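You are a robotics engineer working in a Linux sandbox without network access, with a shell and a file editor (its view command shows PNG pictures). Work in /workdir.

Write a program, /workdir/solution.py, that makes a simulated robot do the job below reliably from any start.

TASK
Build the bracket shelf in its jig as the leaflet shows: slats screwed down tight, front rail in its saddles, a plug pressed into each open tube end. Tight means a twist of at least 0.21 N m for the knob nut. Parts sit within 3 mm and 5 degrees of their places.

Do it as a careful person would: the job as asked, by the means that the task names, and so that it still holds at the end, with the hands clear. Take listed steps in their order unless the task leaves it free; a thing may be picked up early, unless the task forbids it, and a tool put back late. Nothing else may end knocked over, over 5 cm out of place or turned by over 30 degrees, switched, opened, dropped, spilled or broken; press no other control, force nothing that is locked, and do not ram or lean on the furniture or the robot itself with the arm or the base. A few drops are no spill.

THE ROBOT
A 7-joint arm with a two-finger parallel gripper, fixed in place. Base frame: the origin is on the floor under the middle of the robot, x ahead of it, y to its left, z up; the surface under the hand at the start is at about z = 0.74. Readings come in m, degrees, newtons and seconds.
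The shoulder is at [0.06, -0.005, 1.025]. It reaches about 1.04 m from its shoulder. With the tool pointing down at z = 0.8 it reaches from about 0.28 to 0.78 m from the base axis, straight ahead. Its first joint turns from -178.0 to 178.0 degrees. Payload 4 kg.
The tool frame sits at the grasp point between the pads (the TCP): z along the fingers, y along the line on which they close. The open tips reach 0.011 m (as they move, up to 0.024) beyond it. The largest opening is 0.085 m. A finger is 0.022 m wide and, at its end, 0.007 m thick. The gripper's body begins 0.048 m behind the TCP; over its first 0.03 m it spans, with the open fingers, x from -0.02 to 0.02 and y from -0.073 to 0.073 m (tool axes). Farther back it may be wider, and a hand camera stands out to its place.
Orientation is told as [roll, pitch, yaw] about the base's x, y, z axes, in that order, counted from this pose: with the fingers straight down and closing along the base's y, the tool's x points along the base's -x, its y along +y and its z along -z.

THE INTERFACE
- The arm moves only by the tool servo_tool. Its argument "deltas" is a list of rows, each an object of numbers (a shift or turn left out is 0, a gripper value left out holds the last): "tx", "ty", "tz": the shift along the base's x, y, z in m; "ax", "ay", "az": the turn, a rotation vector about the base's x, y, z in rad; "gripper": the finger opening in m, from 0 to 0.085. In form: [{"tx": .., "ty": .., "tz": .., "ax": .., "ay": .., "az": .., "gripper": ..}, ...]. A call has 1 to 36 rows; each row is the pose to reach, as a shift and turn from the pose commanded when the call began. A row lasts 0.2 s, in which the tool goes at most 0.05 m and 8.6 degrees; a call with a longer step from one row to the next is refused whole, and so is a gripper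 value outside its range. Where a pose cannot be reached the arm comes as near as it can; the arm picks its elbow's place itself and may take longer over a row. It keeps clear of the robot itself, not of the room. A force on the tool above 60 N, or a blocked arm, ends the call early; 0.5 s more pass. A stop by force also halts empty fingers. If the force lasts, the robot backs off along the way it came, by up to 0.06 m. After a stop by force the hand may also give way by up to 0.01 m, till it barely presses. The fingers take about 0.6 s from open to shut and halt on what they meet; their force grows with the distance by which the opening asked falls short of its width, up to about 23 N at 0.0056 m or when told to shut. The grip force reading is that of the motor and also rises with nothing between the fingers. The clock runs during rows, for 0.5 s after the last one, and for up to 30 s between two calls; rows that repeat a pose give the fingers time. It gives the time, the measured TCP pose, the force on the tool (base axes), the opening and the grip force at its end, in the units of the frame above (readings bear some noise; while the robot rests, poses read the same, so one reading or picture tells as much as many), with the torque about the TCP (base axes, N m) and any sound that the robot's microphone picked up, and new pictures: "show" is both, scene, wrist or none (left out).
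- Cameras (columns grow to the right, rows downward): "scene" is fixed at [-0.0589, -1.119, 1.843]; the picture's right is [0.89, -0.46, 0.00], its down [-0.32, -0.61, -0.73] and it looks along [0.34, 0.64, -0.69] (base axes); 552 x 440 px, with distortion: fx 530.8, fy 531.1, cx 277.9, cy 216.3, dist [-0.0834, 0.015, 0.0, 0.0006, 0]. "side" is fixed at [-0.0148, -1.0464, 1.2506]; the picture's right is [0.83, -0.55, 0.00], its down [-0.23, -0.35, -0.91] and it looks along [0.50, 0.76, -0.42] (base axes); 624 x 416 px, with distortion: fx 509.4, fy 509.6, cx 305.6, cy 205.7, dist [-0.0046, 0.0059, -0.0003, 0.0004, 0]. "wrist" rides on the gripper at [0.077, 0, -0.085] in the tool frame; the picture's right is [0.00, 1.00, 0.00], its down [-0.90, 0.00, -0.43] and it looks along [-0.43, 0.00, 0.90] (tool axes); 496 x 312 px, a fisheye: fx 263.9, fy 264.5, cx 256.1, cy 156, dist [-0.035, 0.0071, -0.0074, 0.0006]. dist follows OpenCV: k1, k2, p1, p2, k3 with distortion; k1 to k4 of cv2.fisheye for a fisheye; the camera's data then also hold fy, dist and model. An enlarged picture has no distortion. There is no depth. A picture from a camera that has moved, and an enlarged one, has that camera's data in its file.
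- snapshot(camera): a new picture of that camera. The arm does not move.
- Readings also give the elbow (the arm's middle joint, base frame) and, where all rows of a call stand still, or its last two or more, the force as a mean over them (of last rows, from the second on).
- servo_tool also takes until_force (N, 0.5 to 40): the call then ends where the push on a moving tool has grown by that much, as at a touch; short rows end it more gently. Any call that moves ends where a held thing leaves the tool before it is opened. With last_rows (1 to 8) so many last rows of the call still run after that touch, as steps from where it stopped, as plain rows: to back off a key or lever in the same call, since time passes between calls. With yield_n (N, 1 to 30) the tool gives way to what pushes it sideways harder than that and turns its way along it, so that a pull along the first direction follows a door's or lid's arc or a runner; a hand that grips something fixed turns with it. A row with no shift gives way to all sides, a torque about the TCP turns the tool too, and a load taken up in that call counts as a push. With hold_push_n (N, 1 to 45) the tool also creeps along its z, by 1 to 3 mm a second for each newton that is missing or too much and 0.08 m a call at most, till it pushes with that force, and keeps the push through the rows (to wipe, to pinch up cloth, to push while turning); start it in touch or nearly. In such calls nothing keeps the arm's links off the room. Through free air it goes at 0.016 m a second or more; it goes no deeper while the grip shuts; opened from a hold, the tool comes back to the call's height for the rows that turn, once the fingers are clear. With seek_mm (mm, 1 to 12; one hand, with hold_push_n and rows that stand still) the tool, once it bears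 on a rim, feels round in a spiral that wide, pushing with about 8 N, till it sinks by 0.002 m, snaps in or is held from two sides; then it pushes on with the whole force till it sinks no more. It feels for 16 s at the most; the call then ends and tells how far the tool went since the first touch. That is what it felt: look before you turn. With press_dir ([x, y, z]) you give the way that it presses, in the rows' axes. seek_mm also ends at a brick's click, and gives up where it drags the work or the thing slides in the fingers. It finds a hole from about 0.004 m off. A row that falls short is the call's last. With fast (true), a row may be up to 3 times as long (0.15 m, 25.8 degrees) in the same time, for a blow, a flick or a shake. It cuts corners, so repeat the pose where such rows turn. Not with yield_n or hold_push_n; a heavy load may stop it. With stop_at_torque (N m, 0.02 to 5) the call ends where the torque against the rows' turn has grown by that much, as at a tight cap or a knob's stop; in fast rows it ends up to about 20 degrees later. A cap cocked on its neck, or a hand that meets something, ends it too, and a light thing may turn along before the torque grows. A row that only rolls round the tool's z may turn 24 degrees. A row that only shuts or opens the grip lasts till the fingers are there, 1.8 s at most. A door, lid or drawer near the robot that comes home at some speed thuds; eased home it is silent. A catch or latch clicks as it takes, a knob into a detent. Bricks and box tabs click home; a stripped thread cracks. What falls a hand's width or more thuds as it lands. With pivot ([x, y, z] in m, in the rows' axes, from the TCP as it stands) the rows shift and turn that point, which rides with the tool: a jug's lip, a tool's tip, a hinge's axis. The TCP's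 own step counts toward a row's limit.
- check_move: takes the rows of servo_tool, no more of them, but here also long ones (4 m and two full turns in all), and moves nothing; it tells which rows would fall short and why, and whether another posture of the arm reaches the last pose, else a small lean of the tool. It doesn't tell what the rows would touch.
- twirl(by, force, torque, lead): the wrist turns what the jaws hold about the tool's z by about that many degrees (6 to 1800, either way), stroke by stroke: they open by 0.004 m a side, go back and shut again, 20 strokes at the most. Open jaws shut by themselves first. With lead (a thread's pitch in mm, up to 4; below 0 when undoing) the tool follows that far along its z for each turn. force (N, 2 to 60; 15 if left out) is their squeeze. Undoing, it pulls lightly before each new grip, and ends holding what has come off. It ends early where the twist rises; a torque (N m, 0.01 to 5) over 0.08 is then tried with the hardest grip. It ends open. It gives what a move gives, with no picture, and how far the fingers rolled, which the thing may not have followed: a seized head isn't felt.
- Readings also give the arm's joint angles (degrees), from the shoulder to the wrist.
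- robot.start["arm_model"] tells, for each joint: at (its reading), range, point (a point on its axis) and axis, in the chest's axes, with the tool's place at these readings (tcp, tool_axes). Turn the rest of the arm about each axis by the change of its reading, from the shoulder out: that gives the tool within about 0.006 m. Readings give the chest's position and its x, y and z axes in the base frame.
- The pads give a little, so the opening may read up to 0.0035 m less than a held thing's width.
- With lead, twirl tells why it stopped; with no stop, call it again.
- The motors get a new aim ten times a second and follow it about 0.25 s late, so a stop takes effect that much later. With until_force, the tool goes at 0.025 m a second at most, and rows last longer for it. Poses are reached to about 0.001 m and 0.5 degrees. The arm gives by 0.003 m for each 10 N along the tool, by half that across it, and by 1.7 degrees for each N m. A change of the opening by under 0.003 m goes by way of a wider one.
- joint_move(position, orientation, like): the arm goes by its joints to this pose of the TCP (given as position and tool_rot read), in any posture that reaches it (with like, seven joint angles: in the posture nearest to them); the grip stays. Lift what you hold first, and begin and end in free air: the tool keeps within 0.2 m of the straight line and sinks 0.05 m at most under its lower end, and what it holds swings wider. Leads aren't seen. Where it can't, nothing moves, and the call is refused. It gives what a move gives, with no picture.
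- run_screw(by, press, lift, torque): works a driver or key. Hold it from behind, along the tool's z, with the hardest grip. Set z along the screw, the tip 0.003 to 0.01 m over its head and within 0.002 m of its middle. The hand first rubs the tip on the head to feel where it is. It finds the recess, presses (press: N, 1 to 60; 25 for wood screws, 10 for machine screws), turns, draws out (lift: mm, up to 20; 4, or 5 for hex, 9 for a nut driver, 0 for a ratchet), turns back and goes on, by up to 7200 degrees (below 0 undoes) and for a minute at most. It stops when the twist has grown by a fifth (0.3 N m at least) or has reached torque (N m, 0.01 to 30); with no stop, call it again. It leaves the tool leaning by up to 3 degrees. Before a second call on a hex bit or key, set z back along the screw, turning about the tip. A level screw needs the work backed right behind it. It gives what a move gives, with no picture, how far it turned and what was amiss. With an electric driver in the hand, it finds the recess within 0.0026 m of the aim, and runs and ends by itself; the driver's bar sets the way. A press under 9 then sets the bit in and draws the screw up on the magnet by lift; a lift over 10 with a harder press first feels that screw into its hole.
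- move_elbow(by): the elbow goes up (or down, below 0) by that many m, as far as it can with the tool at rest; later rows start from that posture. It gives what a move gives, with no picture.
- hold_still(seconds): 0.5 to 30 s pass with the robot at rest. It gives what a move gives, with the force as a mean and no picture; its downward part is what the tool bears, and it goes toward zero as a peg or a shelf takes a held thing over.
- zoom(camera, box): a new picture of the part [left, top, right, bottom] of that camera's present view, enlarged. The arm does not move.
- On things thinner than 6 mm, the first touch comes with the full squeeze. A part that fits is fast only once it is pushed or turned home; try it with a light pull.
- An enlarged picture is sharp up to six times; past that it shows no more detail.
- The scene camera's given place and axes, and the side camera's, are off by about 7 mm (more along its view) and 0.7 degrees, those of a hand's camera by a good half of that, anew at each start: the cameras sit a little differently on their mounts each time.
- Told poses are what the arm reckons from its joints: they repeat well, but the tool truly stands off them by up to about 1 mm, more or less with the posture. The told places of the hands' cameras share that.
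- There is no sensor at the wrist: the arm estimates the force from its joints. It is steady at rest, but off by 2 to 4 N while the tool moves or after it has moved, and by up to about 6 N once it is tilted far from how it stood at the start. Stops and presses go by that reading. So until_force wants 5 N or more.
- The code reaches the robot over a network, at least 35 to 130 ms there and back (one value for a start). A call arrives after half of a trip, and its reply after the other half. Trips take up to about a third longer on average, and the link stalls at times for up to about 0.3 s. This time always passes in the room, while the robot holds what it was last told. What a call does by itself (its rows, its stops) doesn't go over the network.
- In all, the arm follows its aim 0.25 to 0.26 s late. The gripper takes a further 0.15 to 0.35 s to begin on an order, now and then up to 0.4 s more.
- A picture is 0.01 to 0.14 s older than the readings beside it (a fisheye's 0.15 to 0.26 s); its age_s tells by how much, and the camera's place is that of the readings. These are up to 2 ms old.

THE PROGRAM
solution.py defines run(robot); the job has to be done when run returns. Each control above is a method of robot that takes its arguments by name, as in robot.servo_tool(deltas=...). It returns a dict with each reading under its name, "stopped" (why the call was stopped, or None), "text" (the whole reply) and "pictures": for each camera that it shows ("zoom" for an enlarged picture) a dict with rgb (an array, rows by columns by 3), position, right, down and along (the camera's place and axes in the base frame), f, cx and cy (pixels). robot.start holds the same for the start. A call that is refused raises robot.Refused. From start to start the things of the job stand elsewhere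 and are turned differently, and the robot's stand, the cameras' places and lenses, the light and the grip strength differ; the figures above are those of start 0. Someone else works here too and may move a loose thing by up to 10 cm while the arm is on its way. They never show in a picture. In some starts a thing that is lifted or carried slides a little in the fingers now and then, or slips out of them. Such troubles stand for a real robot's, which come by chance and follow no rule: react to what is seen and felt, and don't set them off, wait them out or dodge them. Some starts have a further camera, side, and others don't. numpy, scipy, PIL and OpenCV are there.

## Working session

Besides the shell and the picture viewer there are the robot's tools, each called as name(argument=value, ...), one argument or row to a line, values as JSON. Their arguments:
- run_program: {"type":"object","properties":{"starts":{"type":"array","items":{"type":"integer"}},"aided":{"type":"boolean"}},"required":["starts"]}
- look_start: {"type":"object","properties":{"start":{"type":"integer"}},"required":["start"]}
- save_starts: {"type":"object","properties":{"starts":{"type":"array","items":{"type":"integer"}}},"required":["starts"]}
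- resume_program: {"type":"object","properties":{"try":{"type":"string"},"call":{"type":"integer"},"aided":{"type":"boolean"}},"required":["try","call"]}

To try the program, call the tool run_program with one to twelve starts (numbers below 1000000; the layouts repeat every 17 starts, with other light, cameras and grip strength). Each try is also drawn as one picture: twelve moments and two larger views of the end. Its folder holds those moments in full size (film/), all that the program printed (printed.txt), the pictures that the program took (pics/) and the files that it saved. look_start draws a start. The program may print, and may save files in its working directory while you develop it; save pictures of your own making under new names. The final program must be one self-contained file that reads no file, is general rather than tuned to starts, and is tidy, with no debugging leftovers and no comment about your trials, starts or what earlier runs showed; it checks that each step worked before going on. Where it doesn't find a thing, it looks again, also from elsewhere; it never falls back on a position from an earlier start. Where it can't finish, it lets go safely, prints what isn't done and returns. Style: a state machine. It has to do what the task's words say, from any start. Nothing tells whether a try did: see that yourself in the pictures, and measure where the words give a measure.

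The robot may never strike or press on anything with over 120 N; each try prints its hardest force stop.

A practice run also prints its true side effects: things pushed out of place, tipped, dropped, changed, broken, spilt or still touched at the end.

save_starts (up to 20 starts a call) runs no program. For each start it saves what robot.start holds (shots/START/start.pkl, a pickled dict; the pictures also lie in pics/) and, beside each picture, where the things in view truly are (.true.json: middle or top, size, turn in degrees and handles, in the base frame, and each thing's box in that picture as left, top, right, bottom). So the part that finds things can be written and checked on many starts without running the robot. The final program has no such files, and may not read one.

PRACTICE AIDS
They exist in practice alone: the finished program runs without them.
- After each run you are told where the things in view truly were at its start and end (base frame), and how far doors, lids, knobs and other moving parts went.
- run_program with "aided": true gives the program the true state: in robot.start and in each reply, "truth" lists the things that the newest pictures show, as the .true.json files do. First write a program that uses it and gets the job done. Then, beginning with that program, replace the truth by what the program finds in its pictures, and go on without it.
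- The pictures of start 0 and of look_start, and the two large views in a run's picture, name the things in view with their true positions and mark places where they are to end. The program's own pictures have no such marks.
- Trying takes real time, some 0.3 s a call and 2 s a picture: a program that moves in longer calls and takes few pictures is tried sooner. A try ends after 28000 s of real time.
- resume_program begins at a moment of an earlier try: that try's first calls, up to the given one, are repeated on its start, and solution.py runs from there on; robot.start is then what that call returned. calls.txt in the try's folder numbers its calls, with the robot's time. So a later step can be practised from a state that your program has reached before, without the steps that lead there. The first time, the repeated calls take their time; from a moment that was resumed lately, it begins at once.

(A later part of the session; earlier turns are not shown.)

```bash
cd /workdir; wc -l src/*; ls runs | tail -5; cat runs/042_start8/log.txt | cut -c1-220 | head -150
```

```text
   90 src/a_geometry.py
  176 src/b_shapes.py
  230 src/c_arm.py
  274 src/d_vision.py
  141 src/e_motion.py
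  385 src/f_bench.py
  209 src/g_hand.py
  355 src/h_steps.py
  134 src/i_machine.py
 1994 total
040_start13
040_start14
040_start8
041_start2
042_start8
STATE 13c473 call 473 t 731.2
== next 13 cpu 1 wall 744
  [474] servo 1  t=732.1 p=[214.7 -289.9 1095.7] F=[-2.8 0.4 -1.4] w=41.6 
  [475] joint   t=735.2 p=[244.0 -318.6 1071.8] F=[-2.4 1.1 -0.5] w=41.6 
  [476] joint   t=738.3 p=[354.8 -329.1 1087.1] F=[-5.1 0.5 -2.2] w=41.6 
  [477] joint   t=741.2 p=[528.2 -241.0 981.0] F=[-4.9 -0.2 -3.2] w=41.6 
  [478] joint   t=744.3 p=[618.1 -25.2 816.8] F=[-4.8 1.8 -1.4] w=41.6 
  [479] servo 1  t=745.0 p=[618.2 -25.6 817.3] F=[-4.4 1.5 -1.2] w=41.6 
  fit PLUG [-0.09  0.02  0.29  0.    0.   -0.37] 0.65
  share plug 1 0.89
  [481] servo 1  t=745.9 p=[626.7 -32.9 807.1] F=[-4.8 1.7 -2.8] w=41.6 
  [482] servo 8 {'until_force': 10} t=748.1 p=[645.6 -52.2 784.7] F=[-5.2 0.9 -1.6] w=41.6 
  [483] servo 1  t=749.3 p=[645.2 -52.1 784.5] F=[-4.5 1.8 -2.6] w=24.9 
  [484] servo 5  t=751.0 p=[644.9 -52.0 834.7] F=[-4.3 1.1 -3.0] w=24.9 
  [485] joint   t=755.6 p=[579.7 -119.7 821.1] F=[-2.4 1.7 -2.1] w=24.9 
  [486] joint   t=758.3 p=[559.8 -89.2 817.6] F=[-2.5 0.3 -2.1] w=24.9 
  [487] joint   t=761.5 p=[569.3 -149.4 821.6] F=[-0.3 2.6 -1.5] w=24.9 
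  [488] servo 4  t=762.9 p=[569.5 -149.2 796.7] F=[-1.8 1.5 0.6] w=24.9 
  [489] servo 8 {'until_force': 6} t=765.3 p=[569.3 -149.3 772.2] F=[-0.9 3.9 0.5] w=24.9 stopped in row 8: the force on the tool changed by as much as was asked; the commanded pose now lies on the row's line, as far alo
  [490] servo 1  t=766.5 p=[569.2 -149.3 772.2] F=[-1.2 3.7 -0.6] w=40.9 
  [491] servo 4  t=768.0 p=[569.3 -172.0 817.0] F=[-3.0 1.4 1.8] w=40.9 
  put plug [-60. 472.  20.] -> [-75. 365.  12.] slant 50 call 491
  [492] servo 1  t=769.4 p=[569.3 -172.2 817.0] F=[-2.9 3.0 1.6] w=42.0 
  [493] joint   t=771.4 p=[574.3 -162.8 874.4] F=[-2.7 0.6 -0.7] w=42.0 
  [494] joint   t=773.3 p=[569.2 -127.3 816.4] F=[-1.4 1.2 -1.8] w=41.6 
  [495] servo 1  t=774.1 p=[569.3 -127.5 816.5] F=[-1.3 0.7 -2.2] w=41.6 
  fit PLUG [ 0.11 -1.25  0.33  0.    0.    0.41] 0.66
  share plug 1 0.96
  [497] servo 1  t=775.0 p=[568.6 -131.1 803.3] F=[-2.1 -0.2 -0.8] w=42.0 
  [498] servo 7 {'until_force': 10} t=776.9 p=[568.1 -138.8 768.3] F=[-1.5 0.1 -0.5] w=41.6 
  [499] servo 1  t=778.6 p=[569.0 -138.4 768.8] F=[-1.5 0.7 -1.4] w=24.9 
  [500] servo 5  t=780.3 p=[568.7 -138.5 818.4] F=[-2.3 0.2 -1.1] w=24.9 
  [501] joint   t=784.3 p=[479.1 -122.8 794.4] F=[-0.7 0.2 -1.4] w=24.9 
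  [502] joint   t=787.3 p=[392.3 -95.6 787.8] F=[-1.5 0.8 -1.0] w=24.9 
  [503] joint   t=791.7 p=[359.9 -155.8 990.8] F=[-2.3 1.0 -0.4] w=24.9 
  [504] servo 1  t=792.5 p=[359.9 -155.7 990.5] F=[-1.9 1.1 -0.4] w=24.9 
  fit PLUG [-0.61  0.17  0.02 -0.03 -0.31 -0.26] 0.93
  fit RAIL [-1.11 -4.38  0.03  0.   -0.   -0.  ] 0.98
  [506] servo 1  t=793.5 p=[344.1 -169.7 981.5] F=[-3.2 1.2 -1.3] w=24.9 
  [507] servo 3  t=794.6 p=[336.6 -177.4 982.5] F=[-1.7 0.2 -0.2] w=24.9 
  [508] servo 16  t=798.4 p=[320.5 -193.0 978.8] F=[-2.6 1.5 -1.5] w=24.9 
  [509] servo 4  t=799.8 p=[320.7 -193.0 978.4] F=[-3.7 2.6 8.7] w=24.9 
  [510] servo 3  t=800.9 p=[321.6 -192.0 978.3] F=[-1.9 0.1 -1.3] w=24.9 
  [511] servo 1  t=802.1 p=[321.6 -192.0 978.3] F=[-1.5 0.4 -1.9] w=40.9 
  [512] servo 4  t=803.4 p=[321.4 -191.8 1029.0] F=[-2.8 1.6 -0.7] w=40.9 
  [513] joint   t=805.5 p=[258.3 -232.6 1103.6] F=[-2.4 2.8 -1.8] w=40.9 
  [514] joint   t=807.0 p=[274.6 -224.3 1084.9] F=[-2.7 1.6 -2.4] w=40.9 
  [515] joint   t=808.6 p=[212.2 -255.1 1087.4] F=[-2.6 -0.4 -0.8] w=40.9 
  [516] joint   t=809.8 p=[246.1 -281.9 1125.5] F=[-2.7 1.5 -1.5] w=40.9 
  [517] joint   t=810.9 p=[200.7 -291.2 1078.0] F=[-3.2 1.6 -1.2] w=40.9 
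  [518] joint   t=812.2 p=[200.1 -269.7 1048.9] F=[-3.5 1.4 -3.8] w=40.9 
  [519] joint   t=813.2 p=[177.6 -266.3 1058.9] F=[-3.4 -0.2 -1.3] w=40.9 
  [520] joint   t=814.6 p=[176.5 -206.9 1016.7] F=[-4.6 -0.4 -1.9] w=40.9 
  [521] joint   t=816.2 p=[160.8 -375.7 1169.2] F=[-3.0 -0.1 -2.4] w=40.9 
  [522] joint   t=818.1 p=[80.2 -422.0 1194.1] F=[-4.0 -0.6 0.2] w=40.9 
  [523] joint   t=819.7 p=[149.9 -363.2 1149.3] F=[-2.9 1.1 -2.5] w=40.9 
  [524] joint   t=821.0 p=[197.9 -271.7 1091.9] F=[-4.0 1.9 -2.8] w=40.9 
  [525] servo 1  t=821.8 p=[197.7 -272.1 1092.1] F=[-4.1 2.1 -2.1] w=40.9 
  [526] servo 1  t=822.5 p=[197.7 -272.0 1092.0] F=[-3.9 2.0 -1.8] w=40.9 
  [528] servo 1  t=823.3 p=[197.7 -272.0 1092.0] F=[-4.0 1.8 -2.1] w=40.9 
  [530] servo 1  t=824.2 p=[197.7 -272.0 1092.0] F=[-3.5 2.0 -2.1] w=40.9 
  offset front rail [ -2.2 -10.9  -0.3]
  [532] servo 1  t=825.9 p=[197.9 -272.0 1092.0] F=[-3.0 1.6 -2.1] w=41.6 
  [533] joint   t=830.2 p=[221.1 -295.0 1023.5] F=[-3.6 0.2 -0.7] w=41.6 
  [534] servo 8 {'until_force': 10} t=832.3 p=[220.6 -295.5 983.4] F=[-2.8 -0.1 0.9] w=41.6 
  [535] servo 1  t=834.0 p=[219.6 -294.8 983.3] F=[-4.4 1.8 0.9] w=25.3 
  [536] servo 6  t=835.8 p=[226.7 -287.8 983.7] F=[-4.1 2.7 -0.8] w=24.9 
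  [537] servo 1  t=837.1 p=[228.0 -288.7 984.5] F=[-1.7 2.4 -0.5] w=41.6 
  [538] servo 4  t=838.5 p=[227.5 -287.8 1034.5] F=[-1.6 2.0 -0.7] w=41.6 
  [539] joint   t=841.2 p=[209.2 -271.0 1107.0] F=[-3.1 0.4 -2.3] w=41.6 
  [540] joint   t=842.4 p=[247.4 -270.1 1090.5] F=[-4.3 1.9 -2.4] w=41.6 
  [541] joint   t=844.8 p=[188.4 -291.3 1056.8] F=[-4.4 1.2 -2.3] w=41.6 
  [542] joint   t=847.5 p=[6.8 -240.7 1006.1] F=[-2.6 0.3 -2.9] w=41.6 
  [543] joint   t=850.6 p=[195.4 -434.9 1264.2] F=[-4.3 0.3 -2.1] w=41.6 
  [544] joint   t=851.9 p=[182.5 -389.2 1248.1] F=[-2.3 1.0 -3.2] w=41.6 
  [545] joint   t=853.3 p=[201.1 -336.3 1147.6] F=[-4.5 2.2 -1.4] w=41.6 
  [546] joint   t=854.4 p=[197.5 -271.8 1092.0] F=[-2.3 1.0 -2.1] w=41.6 
  [547] servo 1  t=855.2 p=[197.4 -272.2 1091.7] F=[-2.7 1.4 -2.0] w=41.6 
  [548] servo 1  t=856.0 p=[197.4 -272.2 1091.6] F=[-3.1 1.4 -2.1] w=41.6 
  [550] servo 1  t=856.8 p=[197.4 -272.2 1091.7] F=[-2.9 1.0 -2.0] w=41.6 
  [552] servo 1  t=857.6 p=[197.4 -272.2 1091.7] F=[-3.1 0.9 -1.9] w=41.6 
  offset front rail [-1.3 -1.9 -0.5]
  [554] servo 1  t=858.8 p=[197.4 -272.2 1091.7] F=[-3.1 1.0 -1.9] w=41.6 
  [555] joint   t=863.1 p=[221.0 -295.4 1023.5] F=[-2.5 -1.4 0.6] w=41.6 
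  [556] servo 8 {'until_force': 10} t=865.3 p=[220.9 -295.5 983.3] F=[-2.3 0.1 -0.8] w=41.6 
  [557] servo 1  t=866.9 p=[220.1 -294.4 983.5] F=[-4.6 2.9 -0.8] w=24.9 
  [558] servo 2  t=867.9 p=[221.3 -293.5 983.6] F=[-4.8 2.0 -1.7] w=24.9 
  [559] servo 1  t=869.1 p=[221.6 -294.6 984.6] F=[-2.4 1.0 -1.8] w=41.6 
  [560] servo 4  t=870.4 p=[221.6 -294.5 1035.4] F=[-1.9 0.6 -1.4] w=41.6 
  [561] joint   t=873.2 p=[206.0 -274.1 1108.1] F=[-1.6 0.4 -1.0] w=41.6 
  [562] joint   t=874.8 p=[94.5 -342.5 1077.3] F=[-3.2 -0.3 -1.6] w=41.6 
  [563] joint   t=877.2 p=[183.7 -311.8 1040.2] F=[-3.1 1.6 -1.3] w=41.6 
  [564] joint   t=878.6 p=[221.5 -259.0 1042.5] F=[-2.6 0.4 -1.2] w=41.6 
  [565] joint   t=879.6 p=[200.5 -256.3 1037.6] F=[-3.3 0.2 -0.8] w=41.6 
  [566] servo 3  t=880.9 p=[200.5 -256.8 1076.9] F=[-2.4 2.5 -1.8] w=41.6 
  [567] joint   t=882.8 p=[51.1 -278.5 1069.2] F=[-2.3 1.4 -0.5] w=41.6 
  [568] joint   t=884.4 p=[204.0 -201.8 1036.7] F=[-3.9 1.7 -1.3] w=41.6 
  [569] joint   t=886.2 p=[215.2 -290.0 1095.5] F=[-1.0 -0.7 -2.4] w=41.6 
  [570] servo 1  t=886.9 p=[215.1 -289.7 1095.6] F=[-1.2 -0.6 -1.7] w=41.6 
  [572] servo 1  t=887.8 p=[215.1 -289.8 1095.6] F=[-1.2 -0.4 -1.8] w=41.6 
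  [574] servo 1  t=888.6 p=[215.1 -289.7 1095.6] F=[-1.2 -0.6 -2.0] w=41.6 
  offset front rail [-1.5 -0.2 -0.4]
  [576] servo 1  t=890.2 p=[215.1 -289.7 1095.7] F=[-1.9 -0.1 -1.9] w=52.4 
  [577] joint   t=893.9 p=[330.4 -185.3 1028.2] F=[-0.3 0.7 0.4] w=52.4 
  [578] servo 9 {'until_force': 10} t=896.2 p=[321.2 -195.5 990.3] F=[-1.0 0.2 -0.6] w=52.4 
  [581] servo 1  t=897.5 p=[321.9 -195.1 993.3] F=[-1.6 0.9 5.8] w=29.6 heard: snap
  [583] servo 1  t=899.2 p=[321.9 -194.7 993.7] F=[-2.5 0.1 -1.4] w=45.6 
  [584] servo 4  t=900.5 p=[332.8 -182.7 1038.3] F=[-3.5 2.1 -0.6] w=45.6 
  [585] joint   t=904.2 p=[215.5 -289.8 1096.0] F=[-1.9 0.5 -0.8] w=45.6 
  [586] servo 1  t=905.0 p=[215.7 -289.8 1095.7] F=[-2.0 0.4 -0.6] w=45.6 
  [588] servo 1  t=905.8 p=[215.7 -289.8 1095.8] F=[-1.6 0.3 -0.6] w=45.6 
  [590] servo 1  t=906.6 p=[215.7 -289.8 1095.8] F=[-1.6 0.2 -0.8] w=45.6 
  offset front rail [-1.3 -3.  -0.4]
  [592] servo 1  t=908.3 p=[215.7 -289.7 1095.8] F=[-1.5 0.4 -0.8] w=41.6 
  [593] joint   t=911.1 p=[218.2 -293.9 1058.9] F=[-1.6 0.9 0.3] w=41.6 
  [594] joint   t=914.0 p=[220.5 -295.0 1023.1] F=[-3.0 0.4 0.6] w=41.6 
  [595] servo 8 {'until_force': 10} t=916.2 p=[220.8 -295.6 983.2] F=[-3.5 1.3 -0.4] w=41.6 
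  [596] servo 1  t=918.2 p=[220.4 -294.7 983.0] F=[-4.7 3.3 0.8] w=24.9 
  [597] servo 3  t=919.3 p=[222.3 -292.7 983.2] F=[-4.1 2.7 -0.6] w=24.9 
  [598] servo 1  t=920.5 p=[222.8 -293.5 984.3] F=[-1.0 2.6 -1.2] w=41.6 
  [599] servo 4  t=921.9 p=[222.6 -293.3 1034.8] F=[-1.3 0.5 -0.6] w=41.6 
  [600] joint   t=924.5 p=[206.3 -273.8 1107.8] F=[-1.7 0.3 -2.5] w=41.6 
  [601] joint   t=926.2 p=[194.6 -263.1 1068.9] F=[-2.6 0.7 -2.3] w=41.6 
  [602] joint   t=927.8 p=[205.0 -301.3 1065.5] F=[-3.8 1.9 -2.0] w=41.6 
  [603] joint   t=929.0 p=[197.9 -272.2 1092.2] F=[-3.3 2.4 -2.1] w=41.6 
  [604] servo 1  t=929.8 p=[197.9 -272.2 1092.3] F=[-4.4 3.0 -1.9] w=41.6 
  [606] servo 1  t=930.6 p=[197.9 -272.2 1092.2] F=[-4.4 2.8 -1.8] w=41.6 
  [608] servo 1  t=931.4 p=[197.9 -272.2 1092.3] F=[-4.9 2.8 -1.5] w=41.6 
  offset front rail [-1.2 -0.1 -0.7]
  [610] servo 1  t=932.5 p=[197.9 -272.2 1092.3] F=[-4.7 3.0 -1.3] w=41.6 
  fit PLUG [-1.5   0.13  0.31  0.17  0.36 -0.02] 0.89
  offset plug in the rail's left end [-1.5  0.1  0.3]
STATE 14c611 call 611 t 932.5
== next 14 cpu 9 wall 970
  [612] servo 1  t=933.4 p=[197.9 -272.2 1092.3] F=[-4.9 2.9 -1.4] w=41.6 
  [613] joint   t=936.8 p=[471.7 -234.3 1006.5] F=[-3.0 2.0 -1.3] w=41.6 
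  [614] joint   t=940.0 p=[658.4 -61.5 817.3] F=[-1.3 3.7 -0.1] w=41.6 
  [615] servo 1  t=940.8 p=[658.3 -61.5 817.1] F=[-1.9 3.5 0.4] w=41.6 
  fit PLUG [-0.57 -0.03  0.3   0.    0.   -0.16] 0.64
  share plug 1 0.89
  [617] servo 1  t=941.8 p=[666.1 -52.8 807.5] F=[-1.8 2.2 0.6] w=41.6 
  [618] servo 8 {'until_force': 10} t=944.0 p=[684.4 -33.6 785.5] F=[-3.4 5.1 0.6] w=41.6 
  [619] servo 1  t=945.2 p=[684.5 -33.4 785.5] F=[-3.2 5.2 -0.1] w=24.9 
  [620] servo 5  t=946.7 p=[684.5 -33.1 835.2] F=[-2.9 2.9 -1.3] w=24.9 
  [621] joint   t=951.7 p=[443.7 -20.8 828.1] F=[-1.6 1.1 -0.7] w=24.9 
  [622] joint   t=955.4 p=[568.7 -106.0 822.2] F=[-4.5 1.0 -2.1] w=24.9 
  [623] servo 4  t=956.7 p=[569.2 -106.3 797.1] F=[-2.1 -0.5 -2.0] w=24.9 
  [624] servo 8 {'until_force': 6} t=959.0 p=[569.6 -105.5 773.0] F=[-3.7 0.9 -0.4] w=24.9 stopped in row 8: the force on the tool changed by as much as was asked; the commanded pose now lies on the row's line, as far al
  [625] servo 1  t=960.2 p=[569.6 -105.5 773.1] F=[-2.7 0.4 -1.1] w=40.9 
  [626] servo 4  t=961.5 p=[569.5 -82.0 817.7] F=[-2.4 0.6 -2.4] w=40.9 
```

```bash
cd /workdir; cat src/h_steps.py
```

```text
# ---------------------------------------------------------------- the leaflet's steps

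SIDES = {"left": 1, "right": -1}


class Step:
    """Brings one part to its seat, which is given in the jig's frame."""

    kind = grip = None
    base = None     # the step whose part this one may push out of place

    def __init__(self, hand, name, seat):
        self.hand, self.arm, self.bench = hand, hand.arm, hand.bench
        self.name, self.local_seat = name, seat
        self.part, self.tries = None, 0
        self.caught = self.done = False     # a part that has caught must not be pulled at

    @property
    def seat(self):
        return self.bench.jig.place @ self.local_seat

    @property
    def seats(self):
        """The places at which the part sits right."""
        return spun(self.seat, self.kind.symmetry)

    def at_seat(self, place):
        return apart(place, self.seat)[0] < 0.016

    def away(self, place):
        """The direction in which a part comes away from a place."""
        return self.seat[:3, 2] if self.at_seat(place) else UP

    def preference(self, part):
        """Of the loose parts, the one for which this is least is taken."""
        return norm(part.middle - self.bench.jig.middle)

    def reopen(self):
        self.done, self.part.loose = False, True

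    def fetch(self):
        """Takes the part; tells whether it lies so that this can be done."""
        return self.hand.pick(self.part, self.grip, self.seats, self.away(self.part.place))

    def fit(self):
        """Brings the held part to its seat."""
        raise NotImplementedError

    def secure(self):
        """Makes the seated part fast, where that is a job of its own."""

    def glance(self):
        """Views of the seat from where the hand has let go."""
        return [self.arm.look(apply(self.seat, (1.5 if self.kind.small else 1) * self.kind.shape.corners))]

    def offset(self, views, slides=(0,)):
        """How far from its seat the views show the part, along the jig's axes; infinite if they do not show it.

        The part is sought slid by each of some distances along its x.
        """
        part, jig = self.part, self.bench.jig.place
        seated = Thing(part.shape, min(self.seats, key=lambda seat: apart(seat, part.place)[1]))
        fits = [fit_edges(views, part.shape, seated.place @ shift(x=slide), (2, 2, 1, 1, 1, 30 if self.kind is KNOBS else 1), (5, 3, 1.5, 1),
                          things=self.bench.things(part), axes=pose(seated.middle, jig[:3, :3])) for slide in slides]
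        place, agreement, _ = max(fits, key=lambda result: result[1])
        return (Thing(part.shape, place).middle - seated.middle) @ jig[:3, :3] if agreement > 0.4 else np.full(3, np.inf)

    def check(self):
        """Tells whether the part is seen where it belongs: at a glance, or else from other sides."""
        part = self.part
        if norm(self.offset(self.glance())) > 0.003 and norm(self.offset(self.bench.close_ups(part))) > 0.003:
            return False
        part.place = min(self.seats, key=lambda seat: apart(seat, part.place)[1])
        return True

    def locate(self, view, shape, place, height_doubt=0.7):
        """Where a shape near the seat is as the hand now sees it."""
        found, agreement, _ = fit_edges([view], shape, place, (2, 2, height_doubt, 0, 0, 0), (4, 3, 1.5, 0.7),
                                        things=[self.arm.held, *(part for part in self.bench.parts if part.kind is SLATS)],
                                        axes=self.bench.jig.place)
        if agreement < 0.35:
            raise Setback(f"the place for the {self.kind.name} is not where it should be")
        return found

    def set_down(self, seat, above):
        """Lowers the held part into its seat, and feels for the way in if it stops short."""
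        arm = self.arm
        if self.hand.lower(seat, above, 8) > 0.004:
            arm.follow([arm.aim] * 10, hold_push_n=10, seek_mm=3)
            if arm.short_of(seat @ arm.grasp, -UP) > 0.004:
                raise Setback(f"the {self.kind.name} did not go down into its place")
            arm.feel(seat @ arm.grasp, 8, step=0.002)
        self.hand.release(back=0.08)


class SetBracket(Step):
    kind, grip = BRACKETS, BRACKET_BY_TOP
    twin = None     # the step of the other bracket

    def preference(self, part):
        return super().preference(part) - part.upright

    def fetch(self):
        side = np.sign(self.part.place[2, 1])
        if not self.part.upright and self.twin.done and side * self.twin.local_seat[1, 3] > 0:
            # The fork that this bracket needs is taken, so the seated bracket changes sides first.
            self.twin.reopen()
            self.part = self.twin.part
        return (self.part.upright or self.stand_up(side)) and super().fetch()

    def stand_up(self, side):
        """Takes the bracket by its side and stands it across the jig's fork on that side, to be taken from above."""
        arm, hand = self.arm, self.hand
        rest = (self.bench.jig.place @ shift(-0.171, side * 0.11, 0.198) @ turn("z", side * 12) @ turn("y", 5)
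                @ shift(0.12, 0, -0.175))
        if not hand.pick(self.part, BRACKET_BY_SIDE, [rest]):
            return False
        self.bench.go([raised(rest @ arm.grasp, 0.06), rest @ arm.grasp])
        hand.check_grasp(arm.look())
        goal = rest @ arm.grasp
        arm.line(raised(goal, 0.012))
        if not arm.feel(raised(goal, -0.005), 10) or arm.short_of(goal, -UP) > 0.005:
            raise Setback("the bracket did not come down in the fork")
        hand.release()
        arm.line(raised(arm.aim, 0.1))
        return True

    def fit(self):
        arm, seat = self.arm, self.seat
        hover = seat @ shift(-0.025, 0, 0.05) @ arm.grasp
        if apart(arm.aim, hover)[0] < 0.1:
            arm.line(hover)
        else:
            self.bench.go([hover, seat @ arm.grasp])
        self.hand.check_grasp(arm.look())
        leaning = shift(x=-0.0015) @ about((0, 0, 0.1875), turn("y", -2.5)) @ arm.grasp
        arm.line(seat @ shift(-0.015, 0, 0.034) @ arm.grasp)
        arm.settle(raised(seat @ leaning, 0.034))
        if not arm.feel(raised(seat @ leaning, 0.016), 15):
            arm.feel(raised(seat @ arm.grasp, -0.002), 15)
        if arm.short_of(seat @ arm.grasp, -UP) > 0.003:
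            raise Setback("the bracket's foot did not go into its socket")
        self.hand.release(back=0.09)


class PressPlug(Step):
    """Presses a plug into an end of a tube that the jig backs."""

    kind = PLUGS

    def __init__(self, hand, name, tube, end):
        super().__init__(hand, name, max(spun(tube.local_seat @ end, 4), key=lambda seat: seat[2, 0]))
        self.base, self.level = tube, self.local_seat[2, 0] > 0.5
        self.grip = PLUG_BY_SIDE if self.level else PLUG_BY_TOP

    @property
    def snapped(self):
        """Whether the plug was heard to snap in, and not to pop out again."""
        return self.arm.heard.rfind("snap") > self.arm.heard.rfind("pop")

    def preference(self, part):
        return norm(part.middle[:2]) + (part.upright == self.level)

    def fetch(self):
        hand, part = self.hand, self.part
        if not self.level:
            return super().fetch() or hand.pick(part, PLUG_ASLANT, self.seats)
        if part.upright and hand.pick(part, PLUG_ASLANT):
            hand.put_down()
        return hand.pick(part, self.grip, [self.seat], self.away(part.place))

    def fit(self):
        arm, tube = self.arm, self.base
        seat = self.hand.carry([self.seat], (0.045, 0, -0.012)) if self.level else self.hand.carry(self.seats, (-0.025, 0, -0.03))
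        view = arm.look(np.vstack([apply(place, PLUG.corners) for place in (seat, arm.aim @ inv(arm.grasp))]))
        self.hand.check_grasp(view)
        mouth = self.locate(view, tube.kind.shape, tube.seat, 0.2 if self.level else 0.7) @ inv(tube.seat) @ seat

        def tool(out, up=0.0):
            return raised(mouth @ shift(z=out) @ arm.grasp, up)

        arm.heard = ""
        try:
            self.caught = self.insert(tool, -mouth[:3, 2])
        finally:
            self.caught |= self.snapped
            if self.caught:
                self.hand.hand_over()
        if not self.caught:
            raise Setback("the plug did not go into the tube")
        self.hand.release()

    def insert(self, tool, way):
        """Tells whether the plug went into the tube; tool gives the tool's pose with the plug so far out and so far up."""
        arm = self.arm
        arm.line(tool(0.028))
        arm.settle(tool(0.018))
        arm.feel(tool(-0.001), 6, step=0.003)
        if arm.short_of(tool(0), way) > 0.004:
            arm.follow([arm.aim] * 10, hold_push_n=12, seek_mm=3, press_dir=way.tolist())
        if arm.short_of(tool(0), way) > 0.005:
            return False
        arm.follow([pose(0.005 * way) @ arm.tool] * 2)
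        arm.follow([pose(0.0005 * way) @ arm.tool])
        return True

    def secure(self):
        for _ in range(3):
            if not self.snapped:
                self.push_home()
        if not self.snapped:
            self.caught = False
            raise Setback("the plug did not snap in")

    def push_home(self):
        """Pushes on the plug's cap with the shut fingers."""
        arm, grasp = self.arm, self.grip.grasps[0][1]
        ways = [[seat @ shift(z=out) @ grasp for out in (0.028, 0.003)] for seat in ([self.seat] if self.level else self.seats)]
        way = min(ways, key=self.bench.cost)
        arm.open_to(0)
        self.bench.go(way)
        arm.feel(way[-1], 9, step=0.003)
        arm.line(way[0])
        arm.open_to(self.grip.opening)
        arm.line(arm.aim @ shift(z=-0.03))


class PressRailPlug(PressPlug):
    """The rail slides in its saddles before a plug snaps, so the plug is first put in loosely and then pinched home."""

    def insert(self, tool, way):
        """The stem comes down the rim until it slips into the mouth; it is in if it can then bear down on the rail."""
        arm = self.arm
        arm.line(tool(0.028, 0.003))
        arm.settle(tool(0.0165, 0.0033))
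        arm.follow(between(arm.aim, tool(0.009, -0.001), 0.001, 1) + between(tool(0.009), tool(-0.006), 0.003, 1) + [tool(-0.006)] * 2)
        unloaded = arm.reading["mean force"][2]
        arm.follow([tool(-0.006, -0.003)] + [tool(-0.006, -0.005)] * 3)
        loaded = arm.reading["mean force"][2]
        arm.follow([tool(-0.006), tool(-0.004), tool(-0.004)])
        return loaded - unloaded > 4

    def secure(self):
        super().secure()
        self.base.secure()

    def push_home(self):
        """One fingertip holds the rail by its top while the other closes on the cap."""
        arm = self.arm
        self.base.secure()
        self.hand.reach([self.seat], PLUG_AGAINST_TUBE)
        arm.open_to(0.028)
        self.hand.release()


class LaySlat(Step):
    kind, grip = SLATS, SLAT_BY_EDGES

    def fit(self):
        arm = self.arm
        seat = self.hand.carry(self.seats, (0, -0.05, -0.05))
        self.hand.check_grasp(arm.look())
        stud = seat @ shift(x=0.11)
        view = arm.look(apply(stud, [(0, 0, 0), (0, 0, 0.028), (0, 0.05, 0.065), (0, 0.08, 0.065)]))
        self.hand.check_grasp(view)
        self.set_down(self.locate(view, STUD, stud) @ shift(x=-0.11), 0.032)


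class ScrewKnob(Step):
    kind, grip = KNOBS, KNOB_BY_HEAD
    TORQUE = 0.32

    @property
    def seats(self):
        return spun(self.seat, 8)

    def fit(self):
        arm = self.arm
        seat = self.hand.carry(self.seats, (-0.025, 0, -0.03))
        view = arm.look(np.vstack([apply(seat, [(0, 0, 0), (0, 0, 0.013)]), apply(arm.aim @ inv(arm.grasp), 1.4 * KNOB.corners)]))
        self.hand.check_grasp(view)
        seat = raised(self.locate(view, STUD, raised(seat, -0.015)), 0.015)
        arm.line(raised(seat @ arm.grasp, 0.022))
        if self.hand.lower(seat, 0.016, 6) > 0.009:
            arm.follow([arm.aim] * 6, hold_push_n=8, seek_mm=3)
        if arm.short_of(seat @ arm.grasp, -UP) > 0.009:
            raise Setback("the knob did not go over its stud")
        self.hand.hand_over()
        self.caught = True

    def secure(self):
        arm = self.arm
        if not arm.shut:
            self.hand.reach([raised(seat, self.part.place[2, 3] - seat[2, 3]) for seat in self.seats], self.grip)
        for _ in range(6):
            reason = arm.call("twirl", by=1800, lead=1.0, torque=self.TORQUE)["stopped"]
            arm.aim = arm.tool
            if reason:
                break
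        self.hand.release(back=0.04)
        if "torque asked for" not in (reason or ""):
            raise Setback(f"the knob did not come tight: {reason}")
        self.part.place = self.seat


class LayRail(Step):
    kind, grip = RAILS, RAIL_BY_MIDDLE

    def fit(self):
        self.set_down(self.hand.carry(self.seats, (0, 0, -0.05)), 0.018)

    def secure(self):
        """Slides the rail along in its saddles until it lies midway."""
        arm = self.arm
        for _ in range(3):
            across, along, above = self.offset(self.glance())
            if abs(along) < 0.0012 or np.hypot(across, above) > 0.004:
                break
            self.hand.reach(self.seats, self.grip)
            arm.open_to(0)
            arm.line(pose(-along * self.bench.jig.place[:3, 1]) @ raised(arm.aim, MM), step=0.002, rest=1)
            self.hand.release()

    def glance(self):
        """Views of both ends from above the middle."""
        tools = [viewpoint(self.seat, 0.25, yaw, lean) for yaw in (90, -90) for lean in (0, 10, -10)]
        if min(apart(self.arm.aim, tool)[0] for tool in tools) > 0.003:
            self.bench.look_from(tools)
        return [self.arm.look(apply(self.seat @ end, 2 * PLUG.corners)) for end in RAIL_ENDS]

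    def offset(self, views):
        """Counted from where the same views show the brackets."""
        brackets = [part for part in self.bench.parts if part.kind is BRACKETS]
        seen = [fit_edges(views, BRACKET, part.place, (2, 2, 0.2, 0, 0, 0), (4, 2, 1), things=self.bench.things(part))[0] for part in brackets]
        drift = np.mean([place[:3, 3] - part.place[:3, 3] for place, part in zip(seen, brackets)], axis=0)
        return super().offset(views, np.arange(-0.016, 0.017, 0.004)) - drift @ self.bench.jig.place[:3, :3]


def leaflet(hand):
    """The steps in the leaflet's order."""
    brackets = {side: SetBracket(hand, f"{side} bracket", shift(0, sign * 0.11, 0.012)) for side, sign in SIDES.items()}
    brackets["left"].twin, brackets["right"].twin = brackets["right"], brackets["left"]
    rows = dict(zip(("back", "front"), STUDS_X))
    rail = LayRail(hand, "front rail", shift(SADDLE_X, 0, 0.212) @ turn("z", 90))
    return [
        *brackets.values(),
        *(PressPlug(hand, f"plug in the {side} {name}", bracket, end)
          for name, end in (("upright", UPRIGHT_END), ("arm", ARM_END)) for side, bracket in brackets.items()),
        *(LaySlat(hand, f"{row} slat", shift(x, 0, 0.212) @ turn("z", 90)) for row, x in rows.items()),
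        *(ScrewKnob(hand, f"{row} {side} knob nut", shift(x, sign * 0.11, 0.227)) for row, x in rows.items() for side, sign in SIDES.items()),
        rail,
        *(PressRailPlug(hand, f"plug in the rail's {side} end", rail, end) for side, end in zip(SIDES, RAIL_ENDS)),
    ]
```

```bash
cd /workdir; cat runs/042_start8/log.txt | cut -c1-200 | sed -n 150,330p | grep -v "joint  "
```

```text
  [626] servo 4  t=961.5 p=[569.5 -82.0 817.7] F=[-2.4 0.6 -2.4] w=40.9 
  put plug [-60. 528.  20.] -> [-75. 365.  12.] slant 50 call 626
  [627] servo 1  t=962.9 p=[568.9 -83.4 817.3] F=[-3.2 0.6 -2.0] w=42.0 
  [630] servo 1  t=968.4 p=[569.5 -128.8 816.7] F=[-0.8 1.2 -0.1] w=42.0 
  fit PLUG [ 0.08 -0.1   0.4   0.    0.    0.17] 0.69
  share plug 1 1.0
  [632] servo 1  t=969.4 p=[569.6 -125.1 802.8] F=[-2.0 1.2 -0.4] w=42.0 
  [633] servo 7 {'until_force': 10} t=971.4 p=[569.4 -117.4 768.4] F=[-2.3 0.0 -0.1] w=42.0 
  [634] servo 1  t=972.5 p=[569.4 -117.1 768.1] F=[-1.9 -0.2 0.1] w=24.9 
  [635] servo 5  t=974.1 p=[569.7 -117.1 819.1] F=[-1.6 0.8 -0.6] w=24.9 
  [640] servo 1  t=990.4 p=[80.6 -434.5 989.9] F=[-3.4 0.2 -1.2] w=24.9 
  fit PLUG [ 0.11  0.17  0.19 -0.07 -0.22  0.07] 0.87
  fit RAIL [-0.88  1.64 -0.06  0.   -0.   -0.  ] 1.0
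  [642] servo 1  t=991.3 p=[93.3 -420.6 981.5] F=[-2.4 0.8 0.6] w=24.9 
  [643] servo 3  t=992.4 p=[102.4 -413.1 981.4] F=[-1.0 0.8 -1.5] w=24.9 
  [644] servo 2  t=993.4 p=[101.0 -412.3 981.6] F=[-1.1 -0.4 -1.9] w=24.9 
  [645] servo 17  t=997.4 p=[116.4 -396.8 978.3] F=[-2.7 -0.7 0.6] w=24.9 
  [646] servo 4  t=998.7 p=[116.5 -397.2 977.8] F=[-2.7 1.1 7.6] w=24.9 
  [647] servo 3  t=999.9 p=[115.8 -398.5 977.9] F=[-0.9 0.2 -1.4] w=24.9 
  [648] servo 1  t=1001.1 p=[115.8 -398.5 977.9] F=[-1.2 0.2 -1.9] w=40.9 
  [649] servo 4  t=1002.4 p=[115.4 -398.1 1027.8] F=[-1.7 0.4 -1.3] w=40.9 
  [652] servo 1  t=1008.7 p=[215.3 -288.8 1095.1] F=[-2.7 1.3 -2.0] w=40.9 
  [654] servo 1  t=1009.5 p=[215.3 -288.8 1095.1] F=[-2.7 1.2 -1.7] w=40.9 
  [656] servo 1  t=1010.3 p=[215.3 -288.8 1095.1] F=[-2.8 1.5 -1.7] w=40.9 
  offset front rail [-1.5  6.7 -0.2]
  [658] servo 1  t=1012.2 p=[215.3 -288.8 1095.1] F=[-2.7 1.2 -1.3] w=41.6 
  [661] servo 8 {'until_force': 10} t=1020.1 p=[221.3 -294.7 983.1] F=[-1.4 1.3 -0.3] w=41.6 
  [662] servo 1  t=1021.8 p=[220.7 -294.0 983.1] F=[-4.6 2.6 0.1] w=24.9 
  [663] servo 5  t=1024.1 p=[216.0 -298.9 983.8] F=[-2.5 3.5 0.5] w=24.9 
  [664] servo 1  t=1026.0 p=[216.3 -299.6 984.4] F=[-2.7 0.3 0.3] w=41.6 
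  [665] servo 4  t=1027.4 p=[216.0 -299.1 1034.3] F=[-3.1 1.5 -0.8] w=41.6 
  [672] servo 1  t=1041.8 p=[197.4 -271.3 1091.8] F=[-2.9 0.9 -0.7] w=41.6 
  [674] servo 1  t=1042.7 p=[197.4 -271.3 1091.8] F=[-3.0 0.7 -0.5] w=41.6 
  [676] servo 1  t=1043.5 p=[197.4 -271.3 1091.8] F=[-2.9 0.6 -0.6] w=41.6 
  offset front rail [-1.4  0.3 -0.1]
  [678] servo 1  t=1045.1 p=[197.4 -271.3 1091.8] F=[-3.4 0.7 -0.5] w=52.4 
  [680] servo 9 {'until_force': 10} t=1050.1 p=[120.3 -395.1 990.7] F=[-2.8 1.0 -1.4] w=52.4 
  [682] servo 1  t=1051.3 p=[120.3 -395.3 993.2] F=[-2.3 0.7 5.6] w=29.3 heard: snap
  [684] servo 1  t=1053.0 p=[120.0 -395.6 993.4] F=[-2.1 1.3 0.0] w=45.6 
  [685] servo 4  t=1054.4 p=[108.1 -406.9 1037.8] F=[-1.3 2.2 -0.8] w=45.6 
  [687] servo 1  t=1057.4 p=[215.1 -289.2 1095.4] F=[-1.6 -0.4 -4.8] w=45.6 
  [689] servo 1  t=1058.2 p=[215.1 -289.2 1095.4] F=[-1.9 0.1 -4.7] w=45.6 
  [691] servo 1  t=1059.1 p=[215.1 -289.2 1095.4] F=[-1.5 0.1 -5.1] w=45.6 
  offset front rail [-1.3  1.2 -0. ]
  [693] servo 1  t=1060.8 p=[215.1 -289.2 1095.4] F=[-1.9 0.2 -4.8] w=42.8 
  [696] servo 8 {'until_force': 10} t=1068.7 p=[221.1 -295.0 982.9] F=[-2.1 0.6 0.3] w=42.8 
  [697] servo 1  t=1069.9 p=[220.5 -294.5 982.7] F=[-3.9 2.3 0.8] w=24.9 
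  [698] servo 3  t=1071.0 p=[219.6 -295.4 982.6] F=[-4.0 2.3 -0.9] w=24.9 
  [699] servo 1  t=1072.2 p=[220.1 -296.0 984.4] F=[-3.6 1.2 -1.1] w=41.6 
  [700] servo 4  t=1073.5 p=[219.2 -296.2 1034.3] F=[-1.7 1.2 -0.2] w=41.6 
  [713] servo 1  t=1093.5 p=[215.3 -289.3 1095.8] F=[-4.0 0.7 -1.3] w=41.6 
  [715] servo 1  t=1094.3 p=[215.3 -289.3 1095.9] F=[-3.6 1.1 -1.4] w=41.6 
  [717] servo 1  t=1095.2 p=[215.3 -289.3 1095.8] F=[-3.5 1.1 -1.5] w=41.6 
  offset front rail [-1.2 -0.6 -0.3]
  [719] servo 1  t=1096.3 p=[215.3 -289.3 1095.8] F=[-3.6 1.3 -1.3] w=41.6 
  fit PLUG [-1.14 -0.63  0.45 -0.18 -0.25  0.09] 0.94
  offset plug in the rail's right end [-1.1 -0.6  0.5]
STATE 15c720 call 720 t 1096.3
== next 15 cpu 16 wall 1268
  [721] servo 1  t=1097.2 p=[215.3 -289.3 1095.8] F=[-3.6 1.4 -1.1] w=41.6 
  [723] servo 1  t=1098.0 p=[215.3 -289.3 1095.8] F=[-3.7 1.3 -1.1] w=41.6 
  offset front rail [-1.2 -0.4 -0.3]
```

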